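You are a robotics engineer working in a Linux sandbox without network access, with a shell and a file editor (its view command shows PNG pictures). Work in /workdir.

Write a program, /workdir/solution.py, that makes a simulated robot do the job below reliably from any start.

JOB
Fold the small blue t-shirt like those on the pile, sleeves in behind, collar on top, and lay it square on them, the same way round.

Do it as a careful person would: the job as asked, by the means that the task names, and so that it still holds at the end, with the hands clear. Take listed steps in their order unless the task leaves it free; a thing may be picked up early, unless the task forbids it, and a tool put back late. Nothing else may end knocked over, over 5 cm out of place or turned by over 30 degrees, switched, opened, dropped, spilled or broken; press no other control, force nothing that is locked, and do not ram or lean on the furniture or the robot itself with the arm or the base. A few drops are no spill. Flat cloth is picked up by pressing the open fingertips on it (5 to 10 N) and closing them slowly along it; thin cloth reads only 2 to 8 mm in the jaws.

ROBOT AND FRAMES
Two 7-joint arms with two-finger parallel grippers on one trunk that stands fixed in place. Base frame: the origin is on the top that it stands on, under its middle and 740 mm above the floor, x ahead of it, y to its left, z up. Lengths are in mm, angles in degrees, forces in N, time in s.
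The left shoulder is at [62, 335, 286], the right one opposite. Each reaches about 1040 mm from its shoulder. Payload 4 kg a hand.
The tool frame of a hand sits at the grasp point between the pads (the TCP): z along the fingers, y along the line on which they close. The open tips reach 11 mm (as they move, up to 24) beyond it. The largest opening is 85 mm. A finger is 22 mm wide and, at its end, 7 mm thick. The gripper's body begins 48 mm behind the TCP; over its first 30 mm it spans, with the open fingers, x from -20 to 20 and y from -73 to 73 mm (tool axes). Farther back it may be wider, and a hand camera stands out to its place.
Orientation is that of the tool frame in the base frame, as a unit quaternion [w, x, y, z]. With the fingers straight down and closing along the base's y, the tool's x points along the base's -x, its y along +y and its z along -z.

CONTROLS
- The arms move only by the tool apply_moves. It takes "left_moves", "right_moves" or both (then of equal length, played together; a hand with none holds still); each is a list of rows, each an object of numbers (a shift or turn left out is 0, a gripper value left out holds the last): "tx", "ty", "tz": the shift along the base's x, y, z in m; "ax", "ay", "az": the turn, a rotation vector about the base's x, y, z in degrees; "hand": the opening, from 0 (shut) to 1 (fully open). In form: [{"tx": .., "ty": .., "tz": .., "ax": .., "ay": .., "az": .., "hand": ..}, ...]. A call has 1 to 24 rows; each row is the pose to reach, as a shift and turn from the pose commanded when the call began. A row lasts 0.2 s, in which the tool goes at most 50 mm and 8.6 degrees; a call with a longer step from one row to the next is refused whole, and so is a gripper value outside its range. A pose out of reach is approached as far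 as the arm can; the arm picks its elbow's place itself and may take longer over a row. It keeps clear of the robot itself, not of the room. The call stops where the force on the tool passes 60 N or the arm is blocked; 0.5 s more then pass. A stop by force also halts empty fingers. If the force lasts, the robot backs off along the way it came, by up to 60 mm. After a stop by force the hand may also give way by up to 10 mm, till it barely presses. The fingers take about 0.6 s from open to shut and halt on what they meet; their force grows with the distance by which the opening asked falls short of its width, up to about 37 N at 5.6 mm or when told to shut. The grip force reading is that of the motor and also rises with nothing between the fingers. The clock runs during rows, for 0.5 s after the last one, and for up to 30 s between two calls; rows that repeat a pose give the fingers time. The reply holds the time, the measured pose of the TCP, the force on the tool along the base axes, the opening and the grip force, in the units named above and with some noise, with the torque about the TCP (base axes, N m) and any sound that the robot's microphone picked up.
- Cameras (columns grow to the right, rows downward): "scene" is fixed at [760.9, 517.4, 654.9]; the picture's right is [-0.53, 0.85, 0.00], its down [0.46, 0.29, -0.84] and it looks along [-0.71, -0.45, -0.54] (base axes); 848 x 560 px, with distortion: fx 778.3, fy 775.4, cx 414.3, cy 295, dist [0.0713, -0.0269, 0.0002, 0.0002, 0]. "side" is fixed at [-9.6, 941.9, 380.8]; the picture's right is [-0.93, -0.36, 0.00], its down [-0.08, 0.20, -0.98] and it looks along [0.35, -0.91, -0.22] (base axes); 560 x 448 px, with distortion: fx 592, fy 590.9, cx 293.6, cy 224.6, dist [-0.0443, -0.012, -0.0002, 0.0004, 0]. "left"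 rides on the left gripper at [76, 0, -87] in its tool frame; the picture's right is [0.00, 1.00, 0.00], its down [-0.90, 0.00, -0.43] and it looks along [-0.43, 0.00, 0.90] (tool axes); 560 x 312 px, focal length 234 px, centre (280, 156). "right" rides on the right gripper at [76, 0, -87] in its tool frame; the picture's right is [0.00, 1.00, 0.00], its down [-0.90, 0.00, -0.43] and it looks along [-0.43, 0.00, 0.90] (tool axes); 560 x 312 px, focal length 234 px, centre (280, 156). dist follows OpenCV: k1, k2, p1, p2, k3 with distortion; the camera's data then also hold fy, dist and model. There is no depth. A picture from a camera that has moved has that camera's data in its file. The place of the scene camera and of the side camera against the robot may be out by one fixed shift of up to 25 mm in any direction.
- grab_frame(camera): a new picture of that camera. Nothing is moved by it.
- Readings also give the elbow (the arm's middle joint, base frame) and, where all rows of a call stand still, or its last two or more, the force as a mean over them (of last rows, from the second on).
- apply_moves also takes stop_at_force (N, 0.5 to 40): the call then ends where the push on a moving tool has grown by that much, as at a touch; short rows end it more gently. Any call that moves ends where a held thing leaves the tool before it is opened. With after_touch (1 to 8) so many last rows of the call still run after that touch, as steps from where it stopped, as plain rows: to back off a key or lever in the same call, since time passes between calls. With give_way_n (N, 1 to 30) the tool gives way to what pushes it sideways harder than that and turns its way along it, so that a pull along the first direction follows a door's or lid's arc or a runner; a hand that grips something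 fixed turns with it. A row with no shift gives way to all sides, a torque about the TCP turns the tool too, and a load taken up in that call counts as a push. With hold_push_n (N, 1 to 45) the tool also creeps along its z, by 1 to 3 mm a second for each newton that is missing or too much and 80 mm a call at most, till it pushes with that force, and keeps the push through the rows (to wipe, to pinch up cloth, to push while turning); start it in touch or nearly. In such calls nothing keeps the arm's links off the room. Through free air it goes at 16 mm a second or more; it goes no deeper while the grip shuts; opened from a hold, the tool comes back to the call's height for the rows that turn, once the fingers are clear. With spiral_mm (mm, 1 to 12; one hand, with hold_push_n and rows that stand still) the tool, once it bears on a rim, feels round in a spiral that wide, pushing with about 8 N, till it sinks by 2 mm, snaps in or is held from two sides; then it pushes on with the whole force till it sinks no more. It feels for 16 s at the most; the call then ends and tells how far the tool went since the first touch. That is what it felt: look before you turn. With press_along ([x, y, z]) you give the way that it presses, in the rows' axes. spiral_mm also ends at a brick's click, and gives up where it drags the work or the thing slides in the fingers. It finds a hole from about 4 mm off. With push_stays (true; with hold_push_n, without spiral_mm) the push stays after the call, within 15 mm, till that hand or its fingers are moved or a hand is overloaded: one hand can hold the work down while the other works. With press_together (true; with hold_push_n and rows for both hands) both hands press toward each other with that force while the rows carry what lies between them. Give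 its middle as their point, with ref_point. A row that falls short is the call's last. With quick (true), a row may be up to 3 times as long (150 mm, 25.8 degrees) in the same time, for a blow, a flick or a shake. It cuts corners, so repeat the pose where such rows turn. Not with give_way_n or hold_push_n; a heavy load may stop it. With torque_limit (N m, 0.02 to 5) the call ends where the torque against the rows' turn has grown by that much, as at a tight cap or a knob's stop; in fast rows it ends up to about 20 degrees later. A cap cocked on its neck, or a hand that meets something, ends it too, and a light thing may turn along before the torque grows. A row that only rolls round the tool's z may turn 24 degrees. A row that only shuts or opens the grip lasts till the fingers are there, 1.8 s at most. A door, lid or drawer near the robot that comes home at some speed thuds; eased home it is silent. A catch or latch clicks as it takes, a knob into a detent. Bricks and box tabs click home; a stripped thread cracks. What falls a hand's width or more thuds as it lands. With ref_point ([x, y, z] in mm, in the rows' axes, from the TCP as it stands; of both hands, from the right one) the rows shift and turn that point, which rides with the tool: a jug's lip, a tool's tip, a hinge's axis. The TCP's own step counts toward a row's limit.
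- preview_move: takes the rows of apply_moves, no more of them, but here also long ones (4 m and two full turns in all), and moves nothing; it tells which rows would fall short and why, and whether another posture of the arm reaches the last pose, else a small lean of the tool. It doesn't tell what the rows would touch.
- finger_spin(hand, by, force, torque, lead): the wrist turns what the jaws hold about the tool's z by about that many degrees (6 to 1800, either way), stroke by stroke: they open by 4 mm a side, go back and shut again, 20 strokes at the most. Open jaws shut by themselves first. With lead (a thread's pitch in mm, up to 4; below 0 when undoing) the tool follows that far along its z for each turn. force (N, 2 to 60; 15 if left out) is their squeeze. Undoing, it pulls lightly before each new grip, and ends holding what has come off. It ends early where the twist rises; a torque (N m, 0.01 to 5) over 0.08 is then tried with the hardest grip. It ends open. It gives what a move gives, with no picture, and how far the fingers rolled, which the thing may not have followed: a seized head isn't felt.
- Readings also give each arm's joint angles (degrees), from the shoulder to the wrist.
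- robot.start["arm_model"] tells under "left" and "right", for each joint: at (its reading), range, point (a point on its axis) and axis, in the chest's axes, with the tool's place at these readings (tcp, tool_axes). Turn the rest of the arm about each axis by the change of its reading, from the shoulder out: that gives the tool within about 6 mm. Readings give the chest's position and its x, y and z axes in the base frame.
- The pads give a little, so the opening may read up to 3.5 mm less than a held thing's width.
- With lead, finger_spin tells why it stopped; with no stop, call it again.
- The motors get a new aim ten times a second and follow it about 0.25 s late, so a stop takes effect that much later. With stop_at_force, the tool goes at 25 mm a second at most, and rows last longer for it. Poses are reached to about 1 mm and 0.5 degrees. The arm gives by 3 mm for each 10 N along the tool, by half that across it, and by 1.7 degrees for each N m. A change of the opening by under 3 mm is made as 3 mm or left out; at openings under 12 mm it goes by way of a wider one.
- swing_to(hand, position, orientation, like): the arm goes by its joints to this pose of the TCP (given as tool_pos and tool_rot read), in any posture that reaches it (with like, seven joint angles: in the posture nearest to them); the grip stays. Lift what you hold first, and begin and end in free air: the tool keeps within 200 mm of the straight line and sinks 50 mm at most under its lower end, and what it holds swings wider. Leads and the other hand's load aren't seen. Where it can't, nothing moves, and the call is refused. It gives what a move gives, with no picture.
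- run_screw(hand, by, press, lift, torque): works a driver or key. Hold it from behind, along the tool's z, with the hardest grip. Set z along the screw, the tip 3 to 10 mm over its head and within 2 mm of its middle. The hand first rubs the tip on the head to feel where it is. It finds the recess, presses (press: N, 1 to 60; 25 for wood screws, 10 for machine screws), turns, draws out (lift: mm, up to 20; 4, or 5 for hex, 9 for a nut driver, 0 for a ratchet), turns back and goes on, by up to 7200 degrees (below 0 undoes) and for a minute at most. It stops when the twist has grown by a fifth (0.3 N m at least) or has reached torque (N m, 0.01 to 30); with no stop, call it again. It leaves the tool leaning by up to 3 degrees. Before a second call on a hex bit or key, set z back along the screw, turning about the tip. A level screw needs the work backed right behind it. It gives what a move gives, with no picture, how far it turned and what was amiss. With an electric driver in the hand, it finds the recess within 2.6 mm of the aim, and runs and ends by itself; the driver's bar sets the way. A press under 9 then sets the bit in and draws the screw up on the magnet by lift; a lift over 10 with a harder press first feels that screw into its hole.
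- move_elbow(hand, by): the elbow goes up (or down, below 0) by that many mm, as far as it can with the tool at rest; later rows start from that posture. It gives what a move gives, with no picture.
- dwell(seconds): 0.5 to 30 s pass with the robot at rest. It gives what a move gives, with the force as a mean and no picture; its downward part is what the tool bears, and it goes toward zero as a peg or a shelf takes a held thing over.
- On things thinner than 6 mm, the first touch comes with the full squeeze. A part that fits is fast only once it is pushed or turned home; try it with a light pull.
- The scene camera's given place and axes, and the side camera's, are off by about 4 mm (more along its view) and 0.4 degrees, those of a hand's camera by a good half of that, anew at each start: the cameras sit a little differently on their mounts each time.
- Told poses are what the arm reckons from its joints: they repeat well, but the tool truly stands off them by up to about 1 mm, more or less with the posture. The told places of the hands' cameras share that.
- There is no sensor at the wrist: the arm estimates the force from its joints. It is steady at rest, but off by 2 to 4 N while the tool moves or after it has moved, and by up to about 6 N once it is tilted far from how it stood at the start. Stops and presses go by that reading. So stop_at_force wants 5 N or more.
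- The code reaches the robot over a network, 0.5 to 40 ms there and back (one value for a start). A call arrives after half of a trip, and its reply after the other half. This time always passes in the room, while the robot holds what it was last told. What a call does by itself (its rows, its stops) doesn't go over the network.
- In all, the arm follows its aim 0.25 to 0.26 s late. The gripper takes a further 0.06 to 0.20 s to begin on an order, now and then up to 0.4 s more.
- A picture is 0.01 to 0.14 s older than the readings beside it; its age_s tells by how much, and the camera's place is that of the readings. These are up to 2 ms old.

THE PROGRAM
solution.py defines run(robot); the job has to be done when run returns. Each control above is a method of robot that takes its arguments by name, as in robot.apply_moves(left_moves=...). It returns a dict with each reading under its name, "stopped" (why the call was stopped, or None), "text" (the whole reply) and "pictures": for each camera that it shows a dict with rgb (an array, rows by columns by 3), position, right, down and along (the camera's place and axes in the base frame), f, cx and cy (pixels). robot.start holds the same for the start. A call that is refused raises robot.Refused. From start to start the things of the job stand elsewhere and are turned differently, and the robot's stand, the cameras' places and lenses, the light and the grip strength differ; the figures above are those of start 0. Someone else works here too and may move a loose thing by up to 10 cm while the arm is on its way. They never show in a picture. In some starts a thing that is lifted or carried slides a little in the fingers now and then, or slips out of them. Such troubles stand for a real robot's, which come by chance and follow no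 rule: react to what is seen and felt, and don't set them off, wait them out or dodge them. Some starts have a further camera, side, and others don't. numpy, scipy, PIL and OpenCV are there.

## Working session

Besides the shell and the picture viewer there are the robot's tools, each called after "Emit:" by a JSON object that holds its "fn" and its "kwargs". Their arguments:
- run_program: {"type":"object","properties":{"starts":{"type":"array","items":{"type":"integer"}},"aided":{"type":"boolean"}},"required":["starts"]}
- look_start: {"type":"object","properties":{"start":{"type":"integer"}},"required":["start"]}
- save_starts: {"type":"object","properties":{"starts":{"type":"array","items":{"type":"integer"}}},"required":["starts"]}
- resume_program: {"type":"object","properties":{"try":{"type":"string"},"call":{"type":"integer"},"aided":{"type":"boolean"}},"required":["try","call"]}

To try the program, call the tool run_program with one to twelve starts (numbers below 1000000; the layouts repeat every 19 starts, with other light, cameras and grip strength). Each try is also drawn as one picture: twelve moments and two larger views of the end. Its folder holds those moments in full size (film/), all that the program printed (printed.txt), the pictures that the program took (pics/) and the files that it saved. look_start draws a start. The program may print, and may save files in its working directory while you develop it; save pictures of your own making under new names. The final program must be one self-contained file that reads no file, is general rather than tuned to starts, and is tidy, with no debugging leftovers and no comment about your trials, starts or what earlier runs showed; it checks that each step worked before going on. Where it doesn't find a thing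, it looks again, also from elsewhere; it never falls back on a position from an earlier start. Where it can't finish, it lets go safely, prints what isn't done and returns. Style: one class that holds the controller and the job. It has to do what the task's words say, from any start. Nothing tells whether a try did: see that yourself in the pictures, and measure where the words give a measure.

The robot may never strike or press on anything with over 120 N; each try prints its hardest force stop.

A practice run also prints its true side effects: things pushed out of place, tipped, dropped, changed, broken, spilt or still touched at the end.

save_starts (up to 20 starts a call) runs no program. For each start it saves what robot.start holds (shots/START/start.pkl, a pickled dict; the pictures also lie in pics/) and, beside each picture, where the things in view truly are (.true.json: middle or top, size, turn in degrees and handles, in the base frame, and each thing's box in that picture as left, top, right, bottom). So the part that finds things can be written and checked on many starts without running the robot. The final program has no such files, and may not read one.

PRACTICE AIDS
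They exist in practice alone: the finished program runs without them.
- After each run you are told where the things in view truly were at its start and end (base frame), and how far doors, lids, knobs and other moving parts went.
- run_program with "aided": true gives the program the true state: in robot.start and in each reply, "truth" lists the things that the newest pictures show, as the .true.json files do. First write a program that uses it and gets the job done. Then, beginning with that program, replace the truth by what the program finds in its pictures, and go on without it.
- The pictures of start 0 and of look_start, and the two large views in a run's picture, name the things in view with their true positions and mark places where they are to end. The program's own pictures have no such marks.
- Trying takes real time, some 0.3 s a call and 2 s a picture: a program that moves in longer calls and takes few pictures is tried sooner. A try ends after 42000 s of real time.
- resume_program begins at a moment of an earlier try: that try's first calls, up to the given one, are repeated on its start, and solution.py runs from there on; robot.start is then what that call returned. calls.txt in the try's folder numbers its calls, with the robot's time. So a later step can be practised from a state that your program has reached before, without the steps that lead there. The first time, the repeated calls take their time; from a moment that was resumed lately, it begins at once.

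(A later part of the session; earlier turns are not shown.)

```bash
cd /workdir/dev; cat src/3_see.py src/4_carry.py
```

```text
    # ------------------------------------------------------------------ seeing

    def picture(self, k):
        """A picture of a hand's camera, with its blueness, its redness and the part not hidden by the fingers."""
        picture = dict(self.robot.grab_frame(camera=HANDS[k])['pictures'][HANDS[k]])
        red, green, blue = cv2.split(cv2.GaussianBlur(picture['rgb'].astype(np.float32), (0, 0), .8))
        rows, columns = np.indices(red.shape)
        free = rows < 165
        if self.pair[k, 6] > 80:
            aside = abs(columns - picture['cx'])
            free = (rows < 190) | (aside < 77) & (rows < 298) | (rows < 165 + .4 * aside) & (aside > 130)
        picture.update(blue=(blue - red) / (blue + red + 30), red=(red - green) / (red + green + 30),
                       free=free.astype(np.float32), shade=np.log(picture['rgb'].astype(np.float32).sum(2) + 10))
        return picture

    @staticmethod
    def sample(picture, layer, places, height):
        """A layer of a picture at places (rows by columns by x, y) of a level plane."""
        rays = np.concatenate([places, np.full_like(places[..., :1], height)], -1) - picture['position']
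        scale = picture['f'] / np.maximum(rays @ picture['along'], 1)
        columns = picture['cx'] - .5 + rays @ picture['right'] * scale
        rows = picture['cy'] - .5 + rays @ picture['down'] * scale
        return cv2.remap(picture[layer], columns.astype(np.float32), rows.astype(np.float32), cv2.INTER_LINEAR)

    def mosaic(self, pictures, layer, places, height):
        """A layer at places, each from the nearest camera that sees it. Not a number where none does."""
        values, nearest = np.full(places.shape[:2], np.nan), np.full(places.shape[:2], np.inf)
        for picture in pictures:
            distance = norm(places - picture['position'][:2]) / picture['position'][2]
            use = (self.sample(picture, 'free', places, height) > .99) & (distance < nearest)
            values[use], nearest[use] = self.sample(picture, layer, places, height)[use], distance[use]
        return values

    def patch(self, values, sure, edge):
        """The largest patch on the table whose values pass sure, out to where they fall below edge."""
        core = ndimage.binary_opening(values > sure, iterations=2)
        labels, count = ndimage.label(ndimage.binary_dilation(core, iterations=4) & (values > edge))
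        sizes = ndimage.sum(self.grid[..., 0] < FAR_X + 20, labels, np.arange(1, count + 1))
        if count == 0 or sizes.max() * MAP_STEP ** 2 < 5000:
            return np.zeros(MAP_SHAPE, bool)
        return labels == np.argmax(sizes) + 1

    def map_cloth(self, pictures, height):
        """Maps the shirt and its printed motif. Tells whether all of the shirt is in the pictures."""
        blue = self.mosaic(pictures, 'blue', self.grid, height)
        self.pictures = pictures
        self.cloth = ndimage.binary_fill_holes(self.patch(blue, .19, .11))
        self.motif = ndimage.binary_erosion(self.cloth, iterations=3) & (blue < 0)
        return self.cloth.any() and np.isnan(blue[ndimage.binary_dilation(self.cloth, iterations=2)]).sum() < 25

    def look(self, height=5.):
        """Maps the shirt from above, with more views as long as part of it is hidden."""
        pictures = []
        for shift in ([0, 0, 0, 0, 0], [-40, 20, 90, -15, -22], [80, 230, 100, 0, -12], [40, 330, 130, 20, -22]):
            x, y, z, turn, lean = shift
            self.travel(VIEW + [[x, side * y, z, side * turn, lean, 0, 0] for side in SIDES])
            pictures += [self.picture(k) for k in (0, 1)]
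            if self.map_cloth(pictures, height):
                break
        self.snap(height)  # dev
        if not self.cloth.any():
            raise RuntimeError('the blue shirt is not to be seen')

    def snap(self, height=5.):  # dev
        self.shots += 1; log('LOOK', self.shots, 'area', int(self.cloth.sum() * 4), 'motif', int(self.motif.sum() * 4), 'clock', self.reading['clock'])  # dev
        G = np.stack(np.indices((400, 1000)), -1) * 1.5 + [-130, -750]  # dev
        ps = [dict(p, **{str(c): p['rgb'][..., c].astype(np.float32) for c in range(3)}) for p in self.pictures]  # dev
        self.image = np.nan_to_num(np.stack([self.mosaic(ps, str(c), G, height) for c in (2, 1, 0)], -1)).astype(np.uint8); self.mark([])  # dev
    def mark(self, points, colour=(0, 0, 255), text='', line=False):  # dev
        P = ((np.reshape(points, (-1, 2)) - [-130, -750]) / 1.5)[:, ::-1].round().astype(np.int32)  # dev
        if line: cv2.polylines(self.image, [P], True, colour, 1)  # dev
        for p in P[:0 if line else None]: cv2.circle(self.image, tuple(map(int, p)), 4, colour, -1)  # dev
        if text: cv2.putText(self.image, text, (400, 50), 0, 1, colour, 2)  # dev
        cv2.imwrite(f'look{self.shots:02d}.jpg', self.image)  # dev
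    @staticmethod
    def at(layer, places):
        """A map's values at places."""
        index = np.round((np.asarray(places) - MAP_ORIGIN) / MAP_STEP).astype(int)
        return layer[tuple(np.moveaxis(np.clip(index, 0, np.subtract(MAP_SHAPE, 1)), -1, 0))]

    def depth(self):
        """How far each place of the map lies inside the shirt's outline; below zero outside."""
        inside, outside = (ndimage.distance_transform_edt(mask) for mask in (self.cloth, ~self.cloth))
        return MAP_STEP * np.where(self.cloth, inside - .5, .5 - outside)

    @staticmethod
    def outline(mask):
        """Points 2 mm apart round a patch, counter-clockwise."""
        contours = cv2.findContours(mask.astype(np.uint8), cv2.RETR_EXTERNAL, cv2.CHAIN_APPROX_NONE)[0]
        points = max(contours, key=len)[:, 0, ::-1] * MAP_STEP + MAP_ORIGIN
        points = ndimage.gaussian_filter1d(points, 1.2, axis=0, mode='wrap')
        run = np.r_[0, np.cumsum(norm(np.diff(points, axis=0)))]
        return np.stack([np.interp(np.arange(0, run[-1], 2), run, axis) for axis in points.T], 1)

    @staticmethod
    def corners(line):
        """The indices of an outline's corners."""
        angles = (heading(np.roll(line, 12, 0) - line) - heading(np.roll(line, -12, 0) - line)) % 360
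        return np.flatnonzero((angles < 140) & (angles == ndimage.minimum_filter1d(angles, 21, mode='wrap')))

    @staticmethod
    def straight(line, corner, way):
        """The heading and length of the edge that begins at an outline's corner and runs forward (1) or back (-1)."""
        points = line[(corner + way * np.arange(110)) % len(line)] - line[(corner + 5 * way) % len(line)]
        angles = heading(points[25]) + np.arange(-20, 21)
        angle = angles[np.argmax(np.exp(-(points @ unit(angles + 90).T / 4) ** 2).sum(0))]
        inward = points @ unit(angle + way * 90)
        end = 5 + np.argmax(np.r_[(inward[5:] > 9) | (inward[5:] < -22), True])
        return angle, (points[end - 1] - points[0]) @ unit(angle)

    def stitching(self, edge):
        """The share of a counter-clockwise piece of the outline along which a dark seam runs."""
        inward = unit(heading(ndimage.gaussian_filter1d(np.gradient(edge, axis=0), 6, axis=0)) + 90)
        places = edge[:, None] + inward[:, None] * np.arange(4., 30)[:, None]
        shade = np.nan_to_num(self.mosaic(self.pictures, 'shade', places, 5.))
        shade = ndimage.uniform_filter1d(shade, 13, axis=0)
        dips = np.minimum(shade[:, :-10], shade[:, 10:]) - shade[:, 5:-5]
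        self.dips = dips.max(1)  # dev
        return np.mean(dips.max(1) > .03)

    def pinchable(self, depth):
        """The places that lie so deep inside the shirt, where the table bears a pinch."""
        places = self.grid[(self.depth() >= depth) & (self.grid[..., 0] >= NEAR_X) & (self.grid[..., 0] <= FAR_X)]
        if not len(places):
            raise RuntimeError('the shirt lies out of reach')
        return places

    def inset(self, point, depth=13.):
        places = self.pinchable(depth)
        return places[np.argmin(norm(places - point))]

    def still_there(self, k, height):
        """Tells whether the shirt lies under a hovering hand as the map has it."""
        places = self.pair[k, :2] + np.stack(np.indices((61, 61)), -1) * 2. - 60
        blue = self.mosaic([self.picture(k)], 'blue', places, height)
        depth = self.at(self.depth(), places)
        wrong = (blue > .19) & (depth < -12) | (blue < .05) & (depth > 12) & ~self.at(self.motif, places)
        log('   hover wrong', int(wrong.sum()))  # dev
        return wrong.sum() < 250

    def fit(self, shape, frame, use=None):
        """Fits a polygon's edge to the shirt's outline. Returns its frame, points of the edge, and how deep each lies."""
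        ends = np.roll(shape, -1, 0)
        points = np.concatenate([np.linspace(a, b, int(norm(b - a) / 8) + 2)[1:-1] for a, b in zip(shape, ends)])
        used = points if use is None else points[use(*points.T)]
        depth = ndimage.gaussian_filter(self.depth(), 1)

        def misfit(change, points):
            index = (placed(points, frame + change / [1, 1, 3]) - MAP_ORIGIN) / MAP_STEP
            return ndimage.map_coordinates(depth, index.T, order=1, mode='nearest')

        for scale in (20, 3):
            frame = frame + least_squares(misfit, np.zeros(3), args=(used,), loss='cauchy', f_scale=scale).x / [1, 1, 3]
        return frame, points, misfit(np.zeros(3), points)

    def locate(self, shape, angle, use=None):
        """As fit, for a shirt that points roughly along a heading and may lie anywhere."""
        frame = np.r_[self.grid[self.cloth].mean(0), angle]
        frame[:2] = placed(-(shape.min(0) + shape.max(0)) / 2, frame)
        return self.fit(shape, frame, use)

    # ------------------------------------------------------------------ pinching, carrying, letting go

    @staticmethod
    def touching(poses, height):
        """The poses, set so high that the lowest edge of the fingertips is at that height."""
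        poses = np.array(poses)
        half = poses[..., 6] / 2
        along, across = (abs(np.sin(np.radians((poses[..., 4:6] * unit(poses[..., 3] + turn)).sum(-1)))) for turn in (0, 90))
        poses[..., 2] = height + 11 * along + (half + 6) * across - 57 + np.sqrt(57 ** 2 - (half - 6.2) ** 2)
        return poses

    def pinches(self, grip, camera, opening, height):
        """Poses that pinch at a grip with both fingertips level, and their costs."""
        place, _, turns = grip
        turn, lean = (a.ravel() for a in np.meshgrid(np.unique(np.r_[np.linspace(*turns, 5), 0]), np.arange(-30, 37, 3.)))
        toward = unit(camera + turn)
        poses = np.c_[place + toward * np.clip(lean / 2, -5, 5)[:, None], 0 * turn, camera + turn,
                      toward * lean[:, None], 0 * turn + opening]
        return self.touching(poses, height), (turn / 25) ** 2 + (lean / 10) ** 2

    def plan(self, hands, grasp, cameras, route, twist):
        """The pairs that carry the grips along a route from a grasp, and the worst cost among them."""
        route = np.concatenate([grasp[None, hands, :3], route])
        turns = np.linspace(0, twist or 0, len(route))
        if len(hands) == 2:
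            turns = np.unwrap(heading(route[:, 0] - route[:, 1]), period=360)
        pair, path, worst = grasp, [], 0
        for points, turn in zip(route[1:], turns[1:] - turns[0]):
            pair = pair.copy()
            out = heading(points - SHOULDERS[hands])
            wish = np.clip(cameras + turn, out - 150, out + 150)
            fade = np.exp(-norm(points - pair[hands, :3]) / 120)[:, None]
            pair[hands] = np.c_[points, wish, pair[hands, 4:6] * fade, 0 * wish]
            cost, pair = self.leaned(pair)
            if twist is not None:
                cost += (((wish - cameras - turn) / 15) ** 2).sum()
            pair[hands, 2] = self.touching(pair[hands], points[:, 2])[:, 2]
            path.append(pair)
            worst = max(worst, cost)
            if worst > UNUSABLE:
                break
        return worst, path

    def plans(self, grips, routes, opening, height, twist):
        """All usable ways to take the grips along one of the routes, the best first."""
        found = []
        for hands in map(list, itertools.permutations((0, 1), len(grips))):
            ways = []
            for k, (place, inward, _) in zip(hands, grips):
                out = heading(place - SHOULDERS[k, :2])
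                ways.append([c for c in wrap(inward) + np.arange(-450, 451, 180) if abs(c - out) < 200])
            for cameras in itertools.product(*ways):
                options = [(PARK[k][None], np.zeros(1)) for k in (0, 1)]
                for k, grip, camera in zip(hands, grips, cameras):
                    options[k] = self.pinches(grip, camera, opening, height)
                cost, grasp = self.choose(options)
                for extra, route in routes if cost < UNUSABLE else ():
                    worst, path = self.plan(hands, grasp, np.array(cameras), np.array(route, float), twist)
                    if worst < UNUSABLE:
                        found.append((cost + worst + extra, hands, grasp, path))
        return sorted(found, key=lambda plan: plan[0])

    @staticmethod
    def changed(pair, hands, shift=(0, 0), up=0., opening=None):
        pair = pair.copy()
        pair[hands, :2] += shift
        pair[hands, 2] += up
        if opening is not None:
            pair[hands, 6] = opening
        return pair

    def holding(self):
        return [k for k in (0, 1) if self.pair[k, 6] < 25 and .7 < self.read(k, 'width') < 25]

    def carry(self, grips, routes, stroke=36., opening=36., height=0., stride=60., twist=0.):
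        """Pinches the shirt at one or two grips, takes them along the best route, and strokes the pinched cloth flat.

        A grip is a place, the heading into the cloth, and the range by which the jaws may be turned from it. A route
        is an extra cost and a list of the fingertips' places. twist is the turn of a single hand on the way, or None
        where it does not matter. Returns None where no plan is in reach, else whether the carry ran to its end.
        """
        t = time.time(); found = self.plans(grips, routes, opening, height, twist)  # dev
        log('  carry', [np.round(g[0]).tolist() for g in grips], 'plans', [(round(float(p[0]), 1), p[1]) for p in found[:6]], 'took', time.time() - t)  # dev
        for _, hands, grasp, path in found[:6]:  # dev
        #> for _, hands, grasp, path in self.plans(grips, routes, opening, height, twist)[:6]:
            hover = self.leaned(self.changed(grasp, hands, up=115))[1]
            onward = stroke * unit(heading(path[-1][hands] - path[-2][hands]))
            opened = self.changed(path[-1], hands, .3 * onward, opening=22)
            stroked = self.leaned(self.changed(path[-1], hands, onward, opening=22))[1]
            leave = [opened, stroked, self.changed(stroked, hands, up=35, opening=40)]
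            leave.append(self.leaned(self.changed(stroked, hands, up=125, opening=40))[1])
            approach = self.way(self.pair, hover)
            if self.reachable(approach + [grasp] + path + leave[1:]):
                break
        else:
            return None
        self.mark([g[0] for g in grips]); self.mark(path[-1][hands, :2], (0, 255, 0))  # dev
        if not self.go(approach) or not all(self.still_there(k, height + 5) for k in hands):
            return False
        half = self.changed(grasp, hands, opening=opening / 2)
        half[hands] = self.touching(half[hands], height)
        shut = self.changed(half, hands, opening=0)
        if (self.go([self.changed(grasp, hands, up=up) for up in (55, 12, 0)] + [half, shut], 65)
                and self.go(path[:1], stride) and self.holding() == sorted(hands)
                and self.go(path[1:] + path[-1:], stride) and self.holding() == sorted(hands)):
            return self.go(leave, 50) or self.let_go()
        return self.let_go()

    def let_go(self):
        """After a miss or a slip: lays down what is still held, well on the table, and lifts the open hands."""
        held = self.holding()
        log('  LET GO', held)  # dev
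        empty = [k for k in (0, 1) if k not in held]
        self.go([self.changed(self.pair, empty, up=8, opening=40)])
        self.go([self.leaned(self.changed(self.pair, empty, up=np.maximum(0, 130 - self.pair[empty, 2])))[1]])
        if len(held) == 1 and self.pair[held[0], 2] > 100:
            k, goal = held[0], PARK.copy()
            goal[k] = np.r_[self.pair[k, :6], 0]
            self.go(self.way(self.pair, self.leaned(goal)[1]))
            goal[k, 0], goal[k, 3] = 260, -SIDES[k] * 45
            self.go(self.way(self.pair, self.leaned(goal)[1]), 70)
            goal[k, 1:3] = goal[k, 1] - np.sign(goal[k, 1]) * min(goal[k, 2], abs(goal[k, 1]) + 180), 20
            self.go(self.way(self.pair, self.leaned(goal)[1]), 70)
        elif held:
            goal = self.changed(self.pair, held, up=np.minimum(0, 70 - self.pair[held, 2]), opening=0)
            self.go(self.way(self.pair, self.leaned(goal)[1]), 70)
        self.go([self.changed(self.pair, held, up=4, opening=50)])
        self.go([self.leaned(self.changed(self.pair, held, up=np.maximum(0, 160 - self.pair[held, 2])))[1]])
        return False
```

```bash
cd /workdir/dev; cat src/5_spread.py src/6_fold.py src/9_job.py job_fold.py build.py ed.py; ls; ls ../runs | tail -30
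```

```text
    # ------------------------------------------------------------------ spreading the shirt out

    @staticmethod
    def swept(*keys):
        """The places of two grips along key frames of (x, y, z of their middle, heading of the first, distance)."""
        route = []
        for start, end in zip(np.array(keys[:-1], float), np.array(keys[1:], float)):
            count = int(max(norm((end - start)[:3]) / 118, abs(end - start)[3] / 30)) + 1
            for x, y, z, angle, distance in np.linspace(start, end, count + 1)[1:]:
                route.append([np.r_[[x, y] + sign * unit(angle) * distance / 2, z] for sign in SIDES])
        return route

    def lay_routes(self, places, distance, middle_x, hang, face_down=None):
        """Routes that lift the shirt by two places and lay it along the table.

        The face that looks the way the hands go comes to lie down. face_down is the heading, as the shirt lies now,
        of the face that should.
        """
        middle, angle = np.mean(places, 0), heading(places[0] - places[1])
        routes = []
        for way, end in itertools.product(SIDES, range(-360, 361, 180)):
            if abs(end - angle) > 200:
                continue
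            wrong = face_down is not None and way * unit(face_down + end - angle)[1] < 0
            keys = [[*middle, 0, angle, norm(places[0] - places[1])], [*middle, 40, angle, distance],
                    [250, np.clip(middle[1], -60, 60), hang * .7, angle, distance]]
            if abs(end - angle) > 30:
                keys += [[255, 0, hang + 10, angle, distance], [255, 0, hang + 15, end, distance]]
            keys += [[middle_x + 10, -way * 265, hang + 15, end, distance], [middle_x + 10, -way * 265, hang, end, distance],
                     [middle_x, way * 115, 30, end, distance], [middle_x, way * 155, 6, end, distance]]
            routes.append((abs(end - angle) / 45 + 40 * wrong, self.swept(*keys)))
        return routes

    def string_out(self, held):
        """Lifts the shirt by an outlying tip and draws it out along the table. Returns where it was let go."""
        line = self.outline(self.cloth)
        middle = self.grid[self.cloth].mean(0)
        reach = norm(line - (middle if held is None else held))
        tips = np.flatnonzero(reach == ndimage.maximum_filter1d(reach, 31, mode='wrap'))
        for i in np.r_[tips[np.argsort(-reach[tips])], np.arange(0, len(line), 30)]:
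            inward = heading(line[norm(line - line[i]) < 45].mean(0) - line[i] +
                             3 * unit(heading(line[(i + 5) % len(line)] - line[i - 5]) + 90))
            place = self.inset(line[i] + 14 * unit(inward), 9)
            routes = []
            for way in SIDES:
                keys = [[*place, 0], [*place, 40], [*(place + middle) / 2, 220], [max(middle[0], 150), np.clip(middle[1], -170, 170), 480],
                        [260, -way * 190, 520], [260, way * 300, 45], [260, way * 340, 10]]
                routes.append((0, np.array(self.swept(*np.pad(keys, ((0, 0), (0, 2)))))[:, :1]))
            done = self.carry([(place, inward, (-30, 30))], routes, height=2, stride=80, twist=None)
            if done is not None:
                return self.pair[np.argmin(self.pair[:, 2]), :2] if done else None
        raise RuntimeError('no part of the shirt is in reach')

    def free_the_hem(self, held):
        """Where one hem corner lies free: lifts the shirt by it and by its side, so that the whole hem is laid out."""
        line = self.outline(self.cloth)
        found = []
        for corner, way in itertools.product(self.corners(line), SIDES):
            (hem, hem_length), (side, length) = self.straight(line, corner, way), self.straight(line, corner, -way)
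            skew = abs(abs(wrap(hem - side)) - 90)
            if min(hem_length, length) < 115 or skew > 20:
                continue
            seam, other = (self.stitching(line[(corner + w * np.arange(12, 56)[::w]) % len(line)]) for w in (way, -way))
            log('   corner', line[corner], way, 'len', hem_length, length, 'skew', skew, 'seam', seam, other)  # dev
            if seam - other / 2 > .45:
                away = 0 if held is None else norm(line[corner] - held) / 400
                found.append((skew / 40 - seam - away, corner, way, side, length))
        for _, corner, way, side, length in sorted(found):
            inward = side - way * 90
            places = np.array([self.inset(line[corner]),
                               self.inset(line[corner] + min(length - 20, 165) * unit(side) + 13 * unit(inward))])
            grips = [(places[0], inward, sorted((-way * 15, way * 45))), (places[1], inward, (-25, 25))]
            self.mark([], text='side')  # dev
            if self.carry(grips, self.lay_routes(places, norm(places[0] - places[1]), 255, 410)) is not None:
                return True
        return False

    def find_hem(self):
        """The hem's two corners, counter-clockwise, where the whole hem lies on the outline; else None."""
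        line = self.outline(self.cloth)
        inside = np.stack(np.meshgrid(np.arange(-145, 146, 10), np.arange(10, 400, 10)), -1)
        best, hem = .6, None
        for i, j in itertools.permutations(self.corners(line), 2):
            edge = np.roll(line, -i, 0)[:(j - i) % len(line) + 1]
            chord, angle = norm(line[j] - line[i]), heading(line[j] - line[i])
            if not 255 < chord < 335 or 2 * len(edge) > 1.2 * chord:
                continue
            cover = self.at(self.cloth, (line[i] + line[j]) / 2 + inside @ unit(np.array([angle, angle + 90]))).mean()
            score = self.stitching(edge) + 5 * max(0, cover - .85)
            log('   hem?', line[i], line[j], 'chord', chord, 'cover', cover, 'score', score)  # dev
            if score > best:
                best, hem = score, line[[i, j]]
        return hem

    def spread(self):
        """Works on the shirt till it lies flat and face down along the table. Returns its hem's middle and its heading."""
        held = None
        for _ in range(8):
            self.look()
            hem = self.find_hem()
            if hem is not None:
                up = heading(hem[1] - hem[0]) + 90
                origin, angle, misfit = self.fit(BODY, hem.mean(0), up, lambda p: (p[:, 1] > ARMPIT - 30) & (abs(p[:, 0]) > 135))
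                face_up = self.motif.sum() * MAP_STEP ** 2 > 200
                log('   body', origin, angle, 'misfit', np.percentile(misfit, [0, 5, 25, 50, 75, 95, 100]), 'face up', face_up)  # dev
                if not face_up and np.percentile(abs(misfit), 95) < 12:
                    return origin, angle
                face_down = up if face_up else up + 180 if np.percentile(abs(misfit), 75) < 15 else None
                places = np.array([self.inset(corner) for corner in hem])
                distance = min(norm(places[0] - places[1]) + 10, 2 * HALF_WIDTH - 28)
                grips = [(places[0], up, (-45, 15)), (places[1], up, (-15, 45))]
                self.mark([], text='hem')  # dev
                if self.carry(grips, self.lay_routes(places, distance, 240, 400, face_down)) is not None:
                    held = None
                    continue
            if self.free_the_hem(held):
                held = self.pair[:, :2].mean(0)
            else:
                held = self.string_out(held)
        raise RuntimeError('the shirt could not be spread out')

    # ------------------------------------------------------------------ folding

    @staticmethod
    def trimmed(low=-HALF_WIDTH, high=HALF_WIDTH, start=0.):
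        """The outline of the shirt's body between two lines along it, from a line across it up to the collar."""
        top = BODY[:1:-1]
        shape = np.clip(BODY, [low, start], [high, LENGTH])
        shape[2:, 1] = np.interp(shape[2:, 0], *top.T)
        return shape

    @staticmethod
    def arch(start, end, height):
        """The route on which pinched places are drawn taut, then swung over a fold and set down at a height."""
        rise = .42 * norm(end - start)
        steps = np.linspace(-1, 1, 7 if rise.max() < 100 else 9)
        return [np.c_[(start + end + t * (end - start)) / 2, np.interp(t, [-1, 1], [10, height]) + rise * (1 - abs(t) ** 1.4)]
                for t in steps]

    def fold_side(self, frame, side, line, middle_x):
        """Folds one side with its sleeve over a line along the shirt, having drawn the shirt's middle toward middle_x."""
        inward, opening = frame[2] + 90 * side, 32
        local = within(self.pinchable(11), frame)
        local = local[(local[:, 1] > ARMPIT + 45) & (local[:, 1] < LENGTH - 60)]
        places = np.array([self.inset(placed([side * HALF_WIDTH, 2], frame), 11),
                           placed(local[np.argmax(local @ [side, .5])], frame)])
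        held = within(places + opening / 2 * unit(inward), frame)
        folded = np.c_[side * (2 * line + 4) - held[:, 0], held[:, 1]]
        routes = []
        for share in (1, .6, .3, 0):
            goal = np.r_[frame[:2], frame[2] + share * np.clip(wrap(2 * frame[2] - 180) / -2, -8, 8)]
            goal[:2] += placed([0, LENGTH / 2], frame) - placed([0, LENGTH / 2], goal)
            goal[0] += share * (middle_x - placed([0, LENGTH / 2], goal)[0])
            goal[:2] -= unit(inward) * max(0, ((placed(held, goal) - places) @ unit(inward)).max() + 3)
            routes.append((12 * (1 - share), [np.c_[places, [12, 12]]] + self.arch(placed(held, goal), placed(folded, goal), 9)))
        grips = [(places[0], inward, sorted((15 * side, -45 * side))), (places[1], inward, (-40, 40))]
        return self.carry(grips, routes, stroke=32, opening=opening, stride=30)

    def fold_across(self, frame, width, line):
        """Folds the collar half of the strip over its hem half."""
        inward, opening = frame[2] + 180, 44
        across = (width / 2 - 22) * np.array(SIDES)
        places = np.array([self.inset(p, 15) for p in placed(np.c_[across, np.interp(across, *BODY[:1:-1].T) - 17], frame)])
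        held = within(places, frame)
        folded = np.c_[held[:, 0], 2 * (line + opening / 2) + 8 - held[:, 1]]
        route = self.arch(places, placed(folded, frame), 15)
        return self.carry([(place, inward, (-25, 25)) for place in places], [(0, route)], 42, opening, 1.5, 45)

    def fold(self, frame, width, length):
        inner = -1 if placed([1, 0], frame)[0] > frame[0] else 1
        log('fold 1', self.fold_side(frame, inner, width / 2, 208))
        self.look()
        shape = self.trimmed(*sorted((inner * width / 2, -inner * HALF_WIDTH)))
        frame, points, misfit = self.locate(shape, frame[2], lambda u, v: (inner * u < width / 2 - 1) & ((v < ARMPIT - 30) | (abs(u) < 135)))
        self.mark(placed(shape, frame), (0, 255, 255), line=True); log('half', frame, misfit[::2])  # dev
        log('fold 2', self.fold_side(frame, -inner, width / 2, 275))
        self.look(8)
        shape = self.trimmed(-width / 2, width / 2)
        frame, points, misfit = self.locate(shape, frame[2])
        self.mark(placed(shape, frame), (0, 255, 255), line=True); log('strip', frame, misfit[::2])  # dev
        log('fold 3', self.fold_across(frame, width, LENGTH - length + 4))
        self.look(14)
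        shape = self.trimmed(-width / 2, width / 2, LENGTH - length + 4)
        frame, points, misfit = self.locate(shape, frame[2] + 180)
        self.mark(placed(shape, frame), (0, 255, 255), line=True); log('packet', frame, misfit[::2])  # dev

    # ------------------------------------------------------------------ the job

    def work(self):
        try:
            for k in (0, 1):
                if abs(self.read(k, 'joint angles')[2]) > 60:
                    self.swing(k, self.pair[k] + [0, 0, 30, 0, 0, 0, 0])
            log('SPREAD', *self.spread())  # dev
        except (RuntimeError, self.robot.Refused) as trouble:
            print(f'The shirt is not folded on the pile: {trouble}.')
        except Exception: log(traceback.format_exc()); print(traceback.format_exc()[-300:])  # dev


def run(robot):
    ShirtFolder(robot).work()
def run(robot):
    f = ShirtFolder(robot)
    try:
        f.look()
        use = lambda u, v: (v < ARMPIT - 30) | (abs(u) < 135)
        frame, points, misfit = min((f.locate(BODY, a, use) for a in (90, -90)), key=lambda t: np.minimum(abs(t[2][use(*t[1].T)]), 15).mean())
        f.mark(placed(BODY, frame), (0, 255, 255), line=True); log('flat', frame, misfit[::2])
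        f.fold(frame, 189, 229)
    except Exception: log(traceback.format_exc()); print(traceback.format_exc()[-300:])
"""build.py [final] [job file]: joins dev/src into solution.py"""
import sys,glob,re
final='final' in sys.argv
files=sorted(glob.glob('/workdir/dev/src/[0-9]_*.py'))
text=''.join(open(f).read() for f in files)
for a in sys.argv[1:]:
    if a.endswith('.py'): text+=open(a).read()
out=[]
for l in text.split('\n'):
    if final:
        if l.rstrip().endswith('# dev'): continue
        l=l.replace('#> ','')
    elif '#> ' in l: continue
    out.append(l)
open('/workdir/solution.py','w').write('\n'.join(out)); compile('\n'.join(out),'solution.py','exec'); print(len(out),'lines')
def sub(name,*pairs):
    import glob
    p=glob.glob(f'/workdir/dev/src/{name}*')[0]; s=open(p).read()
    for a,b in zip(pairs[::2],pairs[1::2]):
        assert s.count(a)==1,(s.count(a),a); s=s.replace(a,b)
    open(p,'w').write(s)
def func(name,fn,new):
    """replace method fn (with its decorator) by new text"""
    import glob,re
    p=glob.glob(f'/workdir/dev/src/{name}*')[0]; s=open(p).read()
    m=re.search(r'(    @staticmethod\n)?    def '+fn+r'\(.*?(?=^    (?:def |@|# ---)|^def |\Z)',s,re.S|re.M); assert m,fn
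    open(p,'w').write(s[:m.start()]+(new.strip('\n')+'\n\n' if new else '')+s[m.end():])
build.py
core1.py
core2.py
ed.py
exp2.py
fake.py
fake0.py
geo.py
job_fold.py
kin.py
lib0.py
mont.py
pick.py
sheet.py
src
004_start0
004_start8
005_start0
005_start16
005_start17
005_start3
005_start4
005_start9
006_start0
006_start1
006_start10
006_start12
006_start13
006_start14
006_start15
006_start16
006_start2
006_start5
006_start7
006_start8
007_start0
007_start1
007_start11
007_start14
007_start16
007_start2
007_start3
007_start5
007_start7
007_start8
```

Emit:
{"fn": "resume_program", "kwargs": {"try": "007_start14", "call": 62, "aided": true}}

```text
start 14: the program ran to its end; ended at 185 s after 39 calls; force stops 0; side effects: none; picture: runs/008_start14/film.png
truly, at the start (base frame, mm): small blue t-shirt middle [144.0, -153.0, 26.0], its own corners (two of the hem, then the upper outer ends) [[159.0, -165.0, 1.0], [142.0, -100.0, 1.0], [130.0, -60.0, 5.0], [188.0, -242.0, 1.0]], the middle of its top edge [174.0, -42.0, 1.0], 24% lying open; folded old t-shirt middle [136.0, -520.0, 31.0], turned -89.0 degrees; folded old t-shirt middle [135.0, -528.0, 10.0], turned -91.0 degrees
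truly, at the end (base frame, mm): small blue t-shirt middle [266.0, -85.0, 12.0], its own corners (two of the hem, then the upper outer ends) [[309.0, -184.0, 7.0], [182.0, -183.0, 17.0], [269.0, -100.0, 5.0], [319.0, -56.0, 5.0]], the middle of its top edge [246.0, -182.0, 22.0], 34% lying open
```

```bash
cd /workdir; cat dev/sheet.py dev/pick.py; grep -v "^      " runs/008_start14/log.txt | cut -c1-420; python3 dev/sheet.py 008 14 800
```

```text
"""sheet.py run [starts,comma] [width] [first] [count]: one row of looks per start"""
import sys,glob,cv2,numpy as np
run=sys.argv[1]; ds=sorted(glob.glob(f'/workdir/runs/{run}_*'),key=lambda d:int(d.split('start')[-1].split('_')[0]))
if len(sys.argv)>2 and sys.argv[2]!='all': ds=[d for d in ds if d.split('start')[-1] in sys.argv[2].split(',')]
w=int(sys.argv[3]) if len(sys.argv)>3 else 240
a=int(sys.argv[4]) if len(sys.argv)>4 else 0; n=int(sys.argv[5]) if len(sys.argv)>5 else 99
cols=1960//w; rows=[]; flat=[]
for d in ds:
    ims=[]
    for f in sorted(glob.glob(d+'/**/look*.jpg',recursive=True))[a:][:n]:
        im=cv2.imread(f)[70:385,230:770]; im=cv2.resize(im,(w,w*315//540),interpolation=cv2.INTER_AREA if w<540 else cv2.INTER_CUBIC)
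        cv2.putText(im,d.split('start')[-1]+':'+f[-6:-4],(2,14),0,.5,(0,0,255),2); ims.append(im)
    flat+=ims if n<cols else ims+[np.zeros_like(ims[0])]*(-len(ims)%cols)
flat+=[np.zeros_like(flat[0])]*(-len(flat)%cols)
cv2.imwrite('/workdir/pics/m.png',np.vstack([np.hstack(flat[i:i+cols]) for i in range(0,len(flat),cols)]))
"""pick.py run width start:look ..."""
import sys,glob,cv2,numpy as np
run,w=sys.argv[1],int(sys.argv[2]); cols=1960//w; flat=[]
for a in sys.argv[3:]:
    s,n=a.split(':'); d=glob.glob(f'/workdir/runs/{run}_start{s}')[0]
    im=cv2.imread(f'{d}/look{int(n):02d}.jpg')[70:385,230:770]; im=cv2.resize(im,(w,w*315//540),interpolation=cv2.INTER_AREA if w<540 else cv2.INTER_CUBIC)
    im=np.clip(im*(200/np.percentile(im[...,0],97)),0,255).astype(np.uint8)
    cv2.putText(im,a,(2,14),0,.5,(0,0,255),2); flat.append(im)
flat+=[np.zeros_like(flat[0])]*(-len(flat)%cols)
cv2.imwrite('/workdir/pics/m.png',np.vstack([np.hstack(flat[i:i+cols]) for i in range(0,len(flat),cols)]))
  [118.1] rows 2 real 2 
LOOK 1 area 135916 motif 0 clock 118.1
flat [244, -190, 89] [-3, -3, 0, 2, 2, 2, 2, 0, -1, -1, -1, -1, -4, -4, -3, -2, -2, -1, 5, 1, 0, 1, 1, 1, 1, 2, 2, 2, 2, 2, 1, 3, 3, 3, 4, 11, 17, 22, 26, 31, 31, 17, 2, -5, -4, -4, -5, -6, -6, -2, 0, 2, 5, 5, 7, -2, -1, -1, -1, -2, -4, -6, 5, 17, 29, 41, 50, 35, 19, 5, 2, 4, 5, 6, 5, 6, 6, 7, 8, 8, 9, 9, 10, 10, 7]
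  carry [[94.0, -174.0], [48.0, 148.0]] plans [(10.4, [1, 0]), (15.2, [1, 0]), (18.8, [1, 0]), (22.4, [1, 0])] took 0.55
   gaps 38.43 19.15 19.66
  [122.0] rows 6 real 12 
   hover wrong 0
   hover wrong 0
  [129.1] rows 5 real 118 
  [131.2] rows 3 real 155 
  [134.7] rows 14 real 216 
  [137.0] rows 5 real 240 
fold 1 True
  [138.8] rows 6 real 244 
  [143.4] rows swing real 252 
  [144.8] rows 1 real 255 
LOOK 2 area 113976 motif 0 clock 144.8
half [224, -199, 87] [-1, 0, -1, 0, 0, -1, 0, 0, 0, -1, 0, 1, 2, 2, 1, 0, 2, 1, 0, 1, 0, 1, 0, 0, 0, -1, 0, 0, -1, 0, -1, 1, 8, 14, 18, 22, 26, 28, 14, -1, -2, -2, -2, -2, -3, -4, 6, 7, 8, 7, 7, 9, 4, 3, 8, 16, 17, 18, 19, 20, 21, 22, 22, 22, 23, 23, 24, 23, 22, 23, 25, 24, 23, 24, 21, 20, 17, 16, 14]
  carry [[368.0, -194.0], [388.0, 156.0]] plans [(0.0, [1, 0]), (0.0, [1, 0]), (0.0, [1, 0]), (0.0, [1, 0]), (4.8, [1, 0]), (4.8, [1, 0])] took 1.53
   gaps 136.86 52.33 52.16
  [151.1] rows 6 real 270 
   hover wrong 0
   hover wrong 0
  [158.0] rows 5 real 393 
  [159.9] rows 1 real 427 
  [163.0] rows 9 real 477 
  [164.7] rows 5 real 500 
fold 2 True
  [167.4] rows 6 real 507 
LOOK 3 area 97788 motif 0 clock 167.4
strip [244, -202, 92] [-2, 0, 0, -1, 0, 0, 0, 0, 0, 1, 1, 2, 18, 30, 31, 33, 35, 37, 40, 42, 44, 45, 45, 48, 50, 51, 53, 54, 55, 58, 60, 61, 63, 50, 36, 21, 6, -2, -2, 3, 3, 6, 10, 12, 6, -4, -5, -8, -6, -4, -3, -2, 0, 1, 1, 2, 3, 3, 4, 4, 1, 2, 2, 3, 1, 2, 1, -1, -2, -4, -5, -6, -8]
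  carry [[302.0, 194.0], [160.0, 186.0]] plans [(0.4, [0, 1]), (2.6, [0, 1]), (2.9, [0, 1]), (7.4, [0, 1]), (10.1, [1, 0]), (24.3, [1, 0])] took 0.97
   gaps 19.87 75.3 44.81
   preview 18 right hand would fall short: row 5, 6, 7, 8, 9, 10, 11 (row 5: the arm would meet the robot's body; short by 14.0 mm and 59.0 degrees; another posture of the arm reaches the last pose)
   gaps 14.95 61.22 43.45
  [171.8] rows 4 real 521 
   hover wrong 0
   hover wrong 0
  [174.8] rows 5 real 574 
  [176.5] rows 2 real 613 
  [180.4] rows 17 real 702 
  [182.0] rows 5 real 730 
fold 3 True
  [184.6] rows 4 real 743 
LOOK 4 area 49280 motif 1316 clock 184.6
packet [226, 214, 272] [-4, -4, -1, -1, 0, 1, -1, -2, -4, -7, -11, -12, -1, -2, -1, 1, 2, 3, 3, 2, 2, 0, -2, -2, -4, -9, -15, -15, -12, -9, -9, -11, -13, -6, 0, 14, 23, 30, 39, 48, 55, 59, 63, 65, 50, 35, 19, 3]
```

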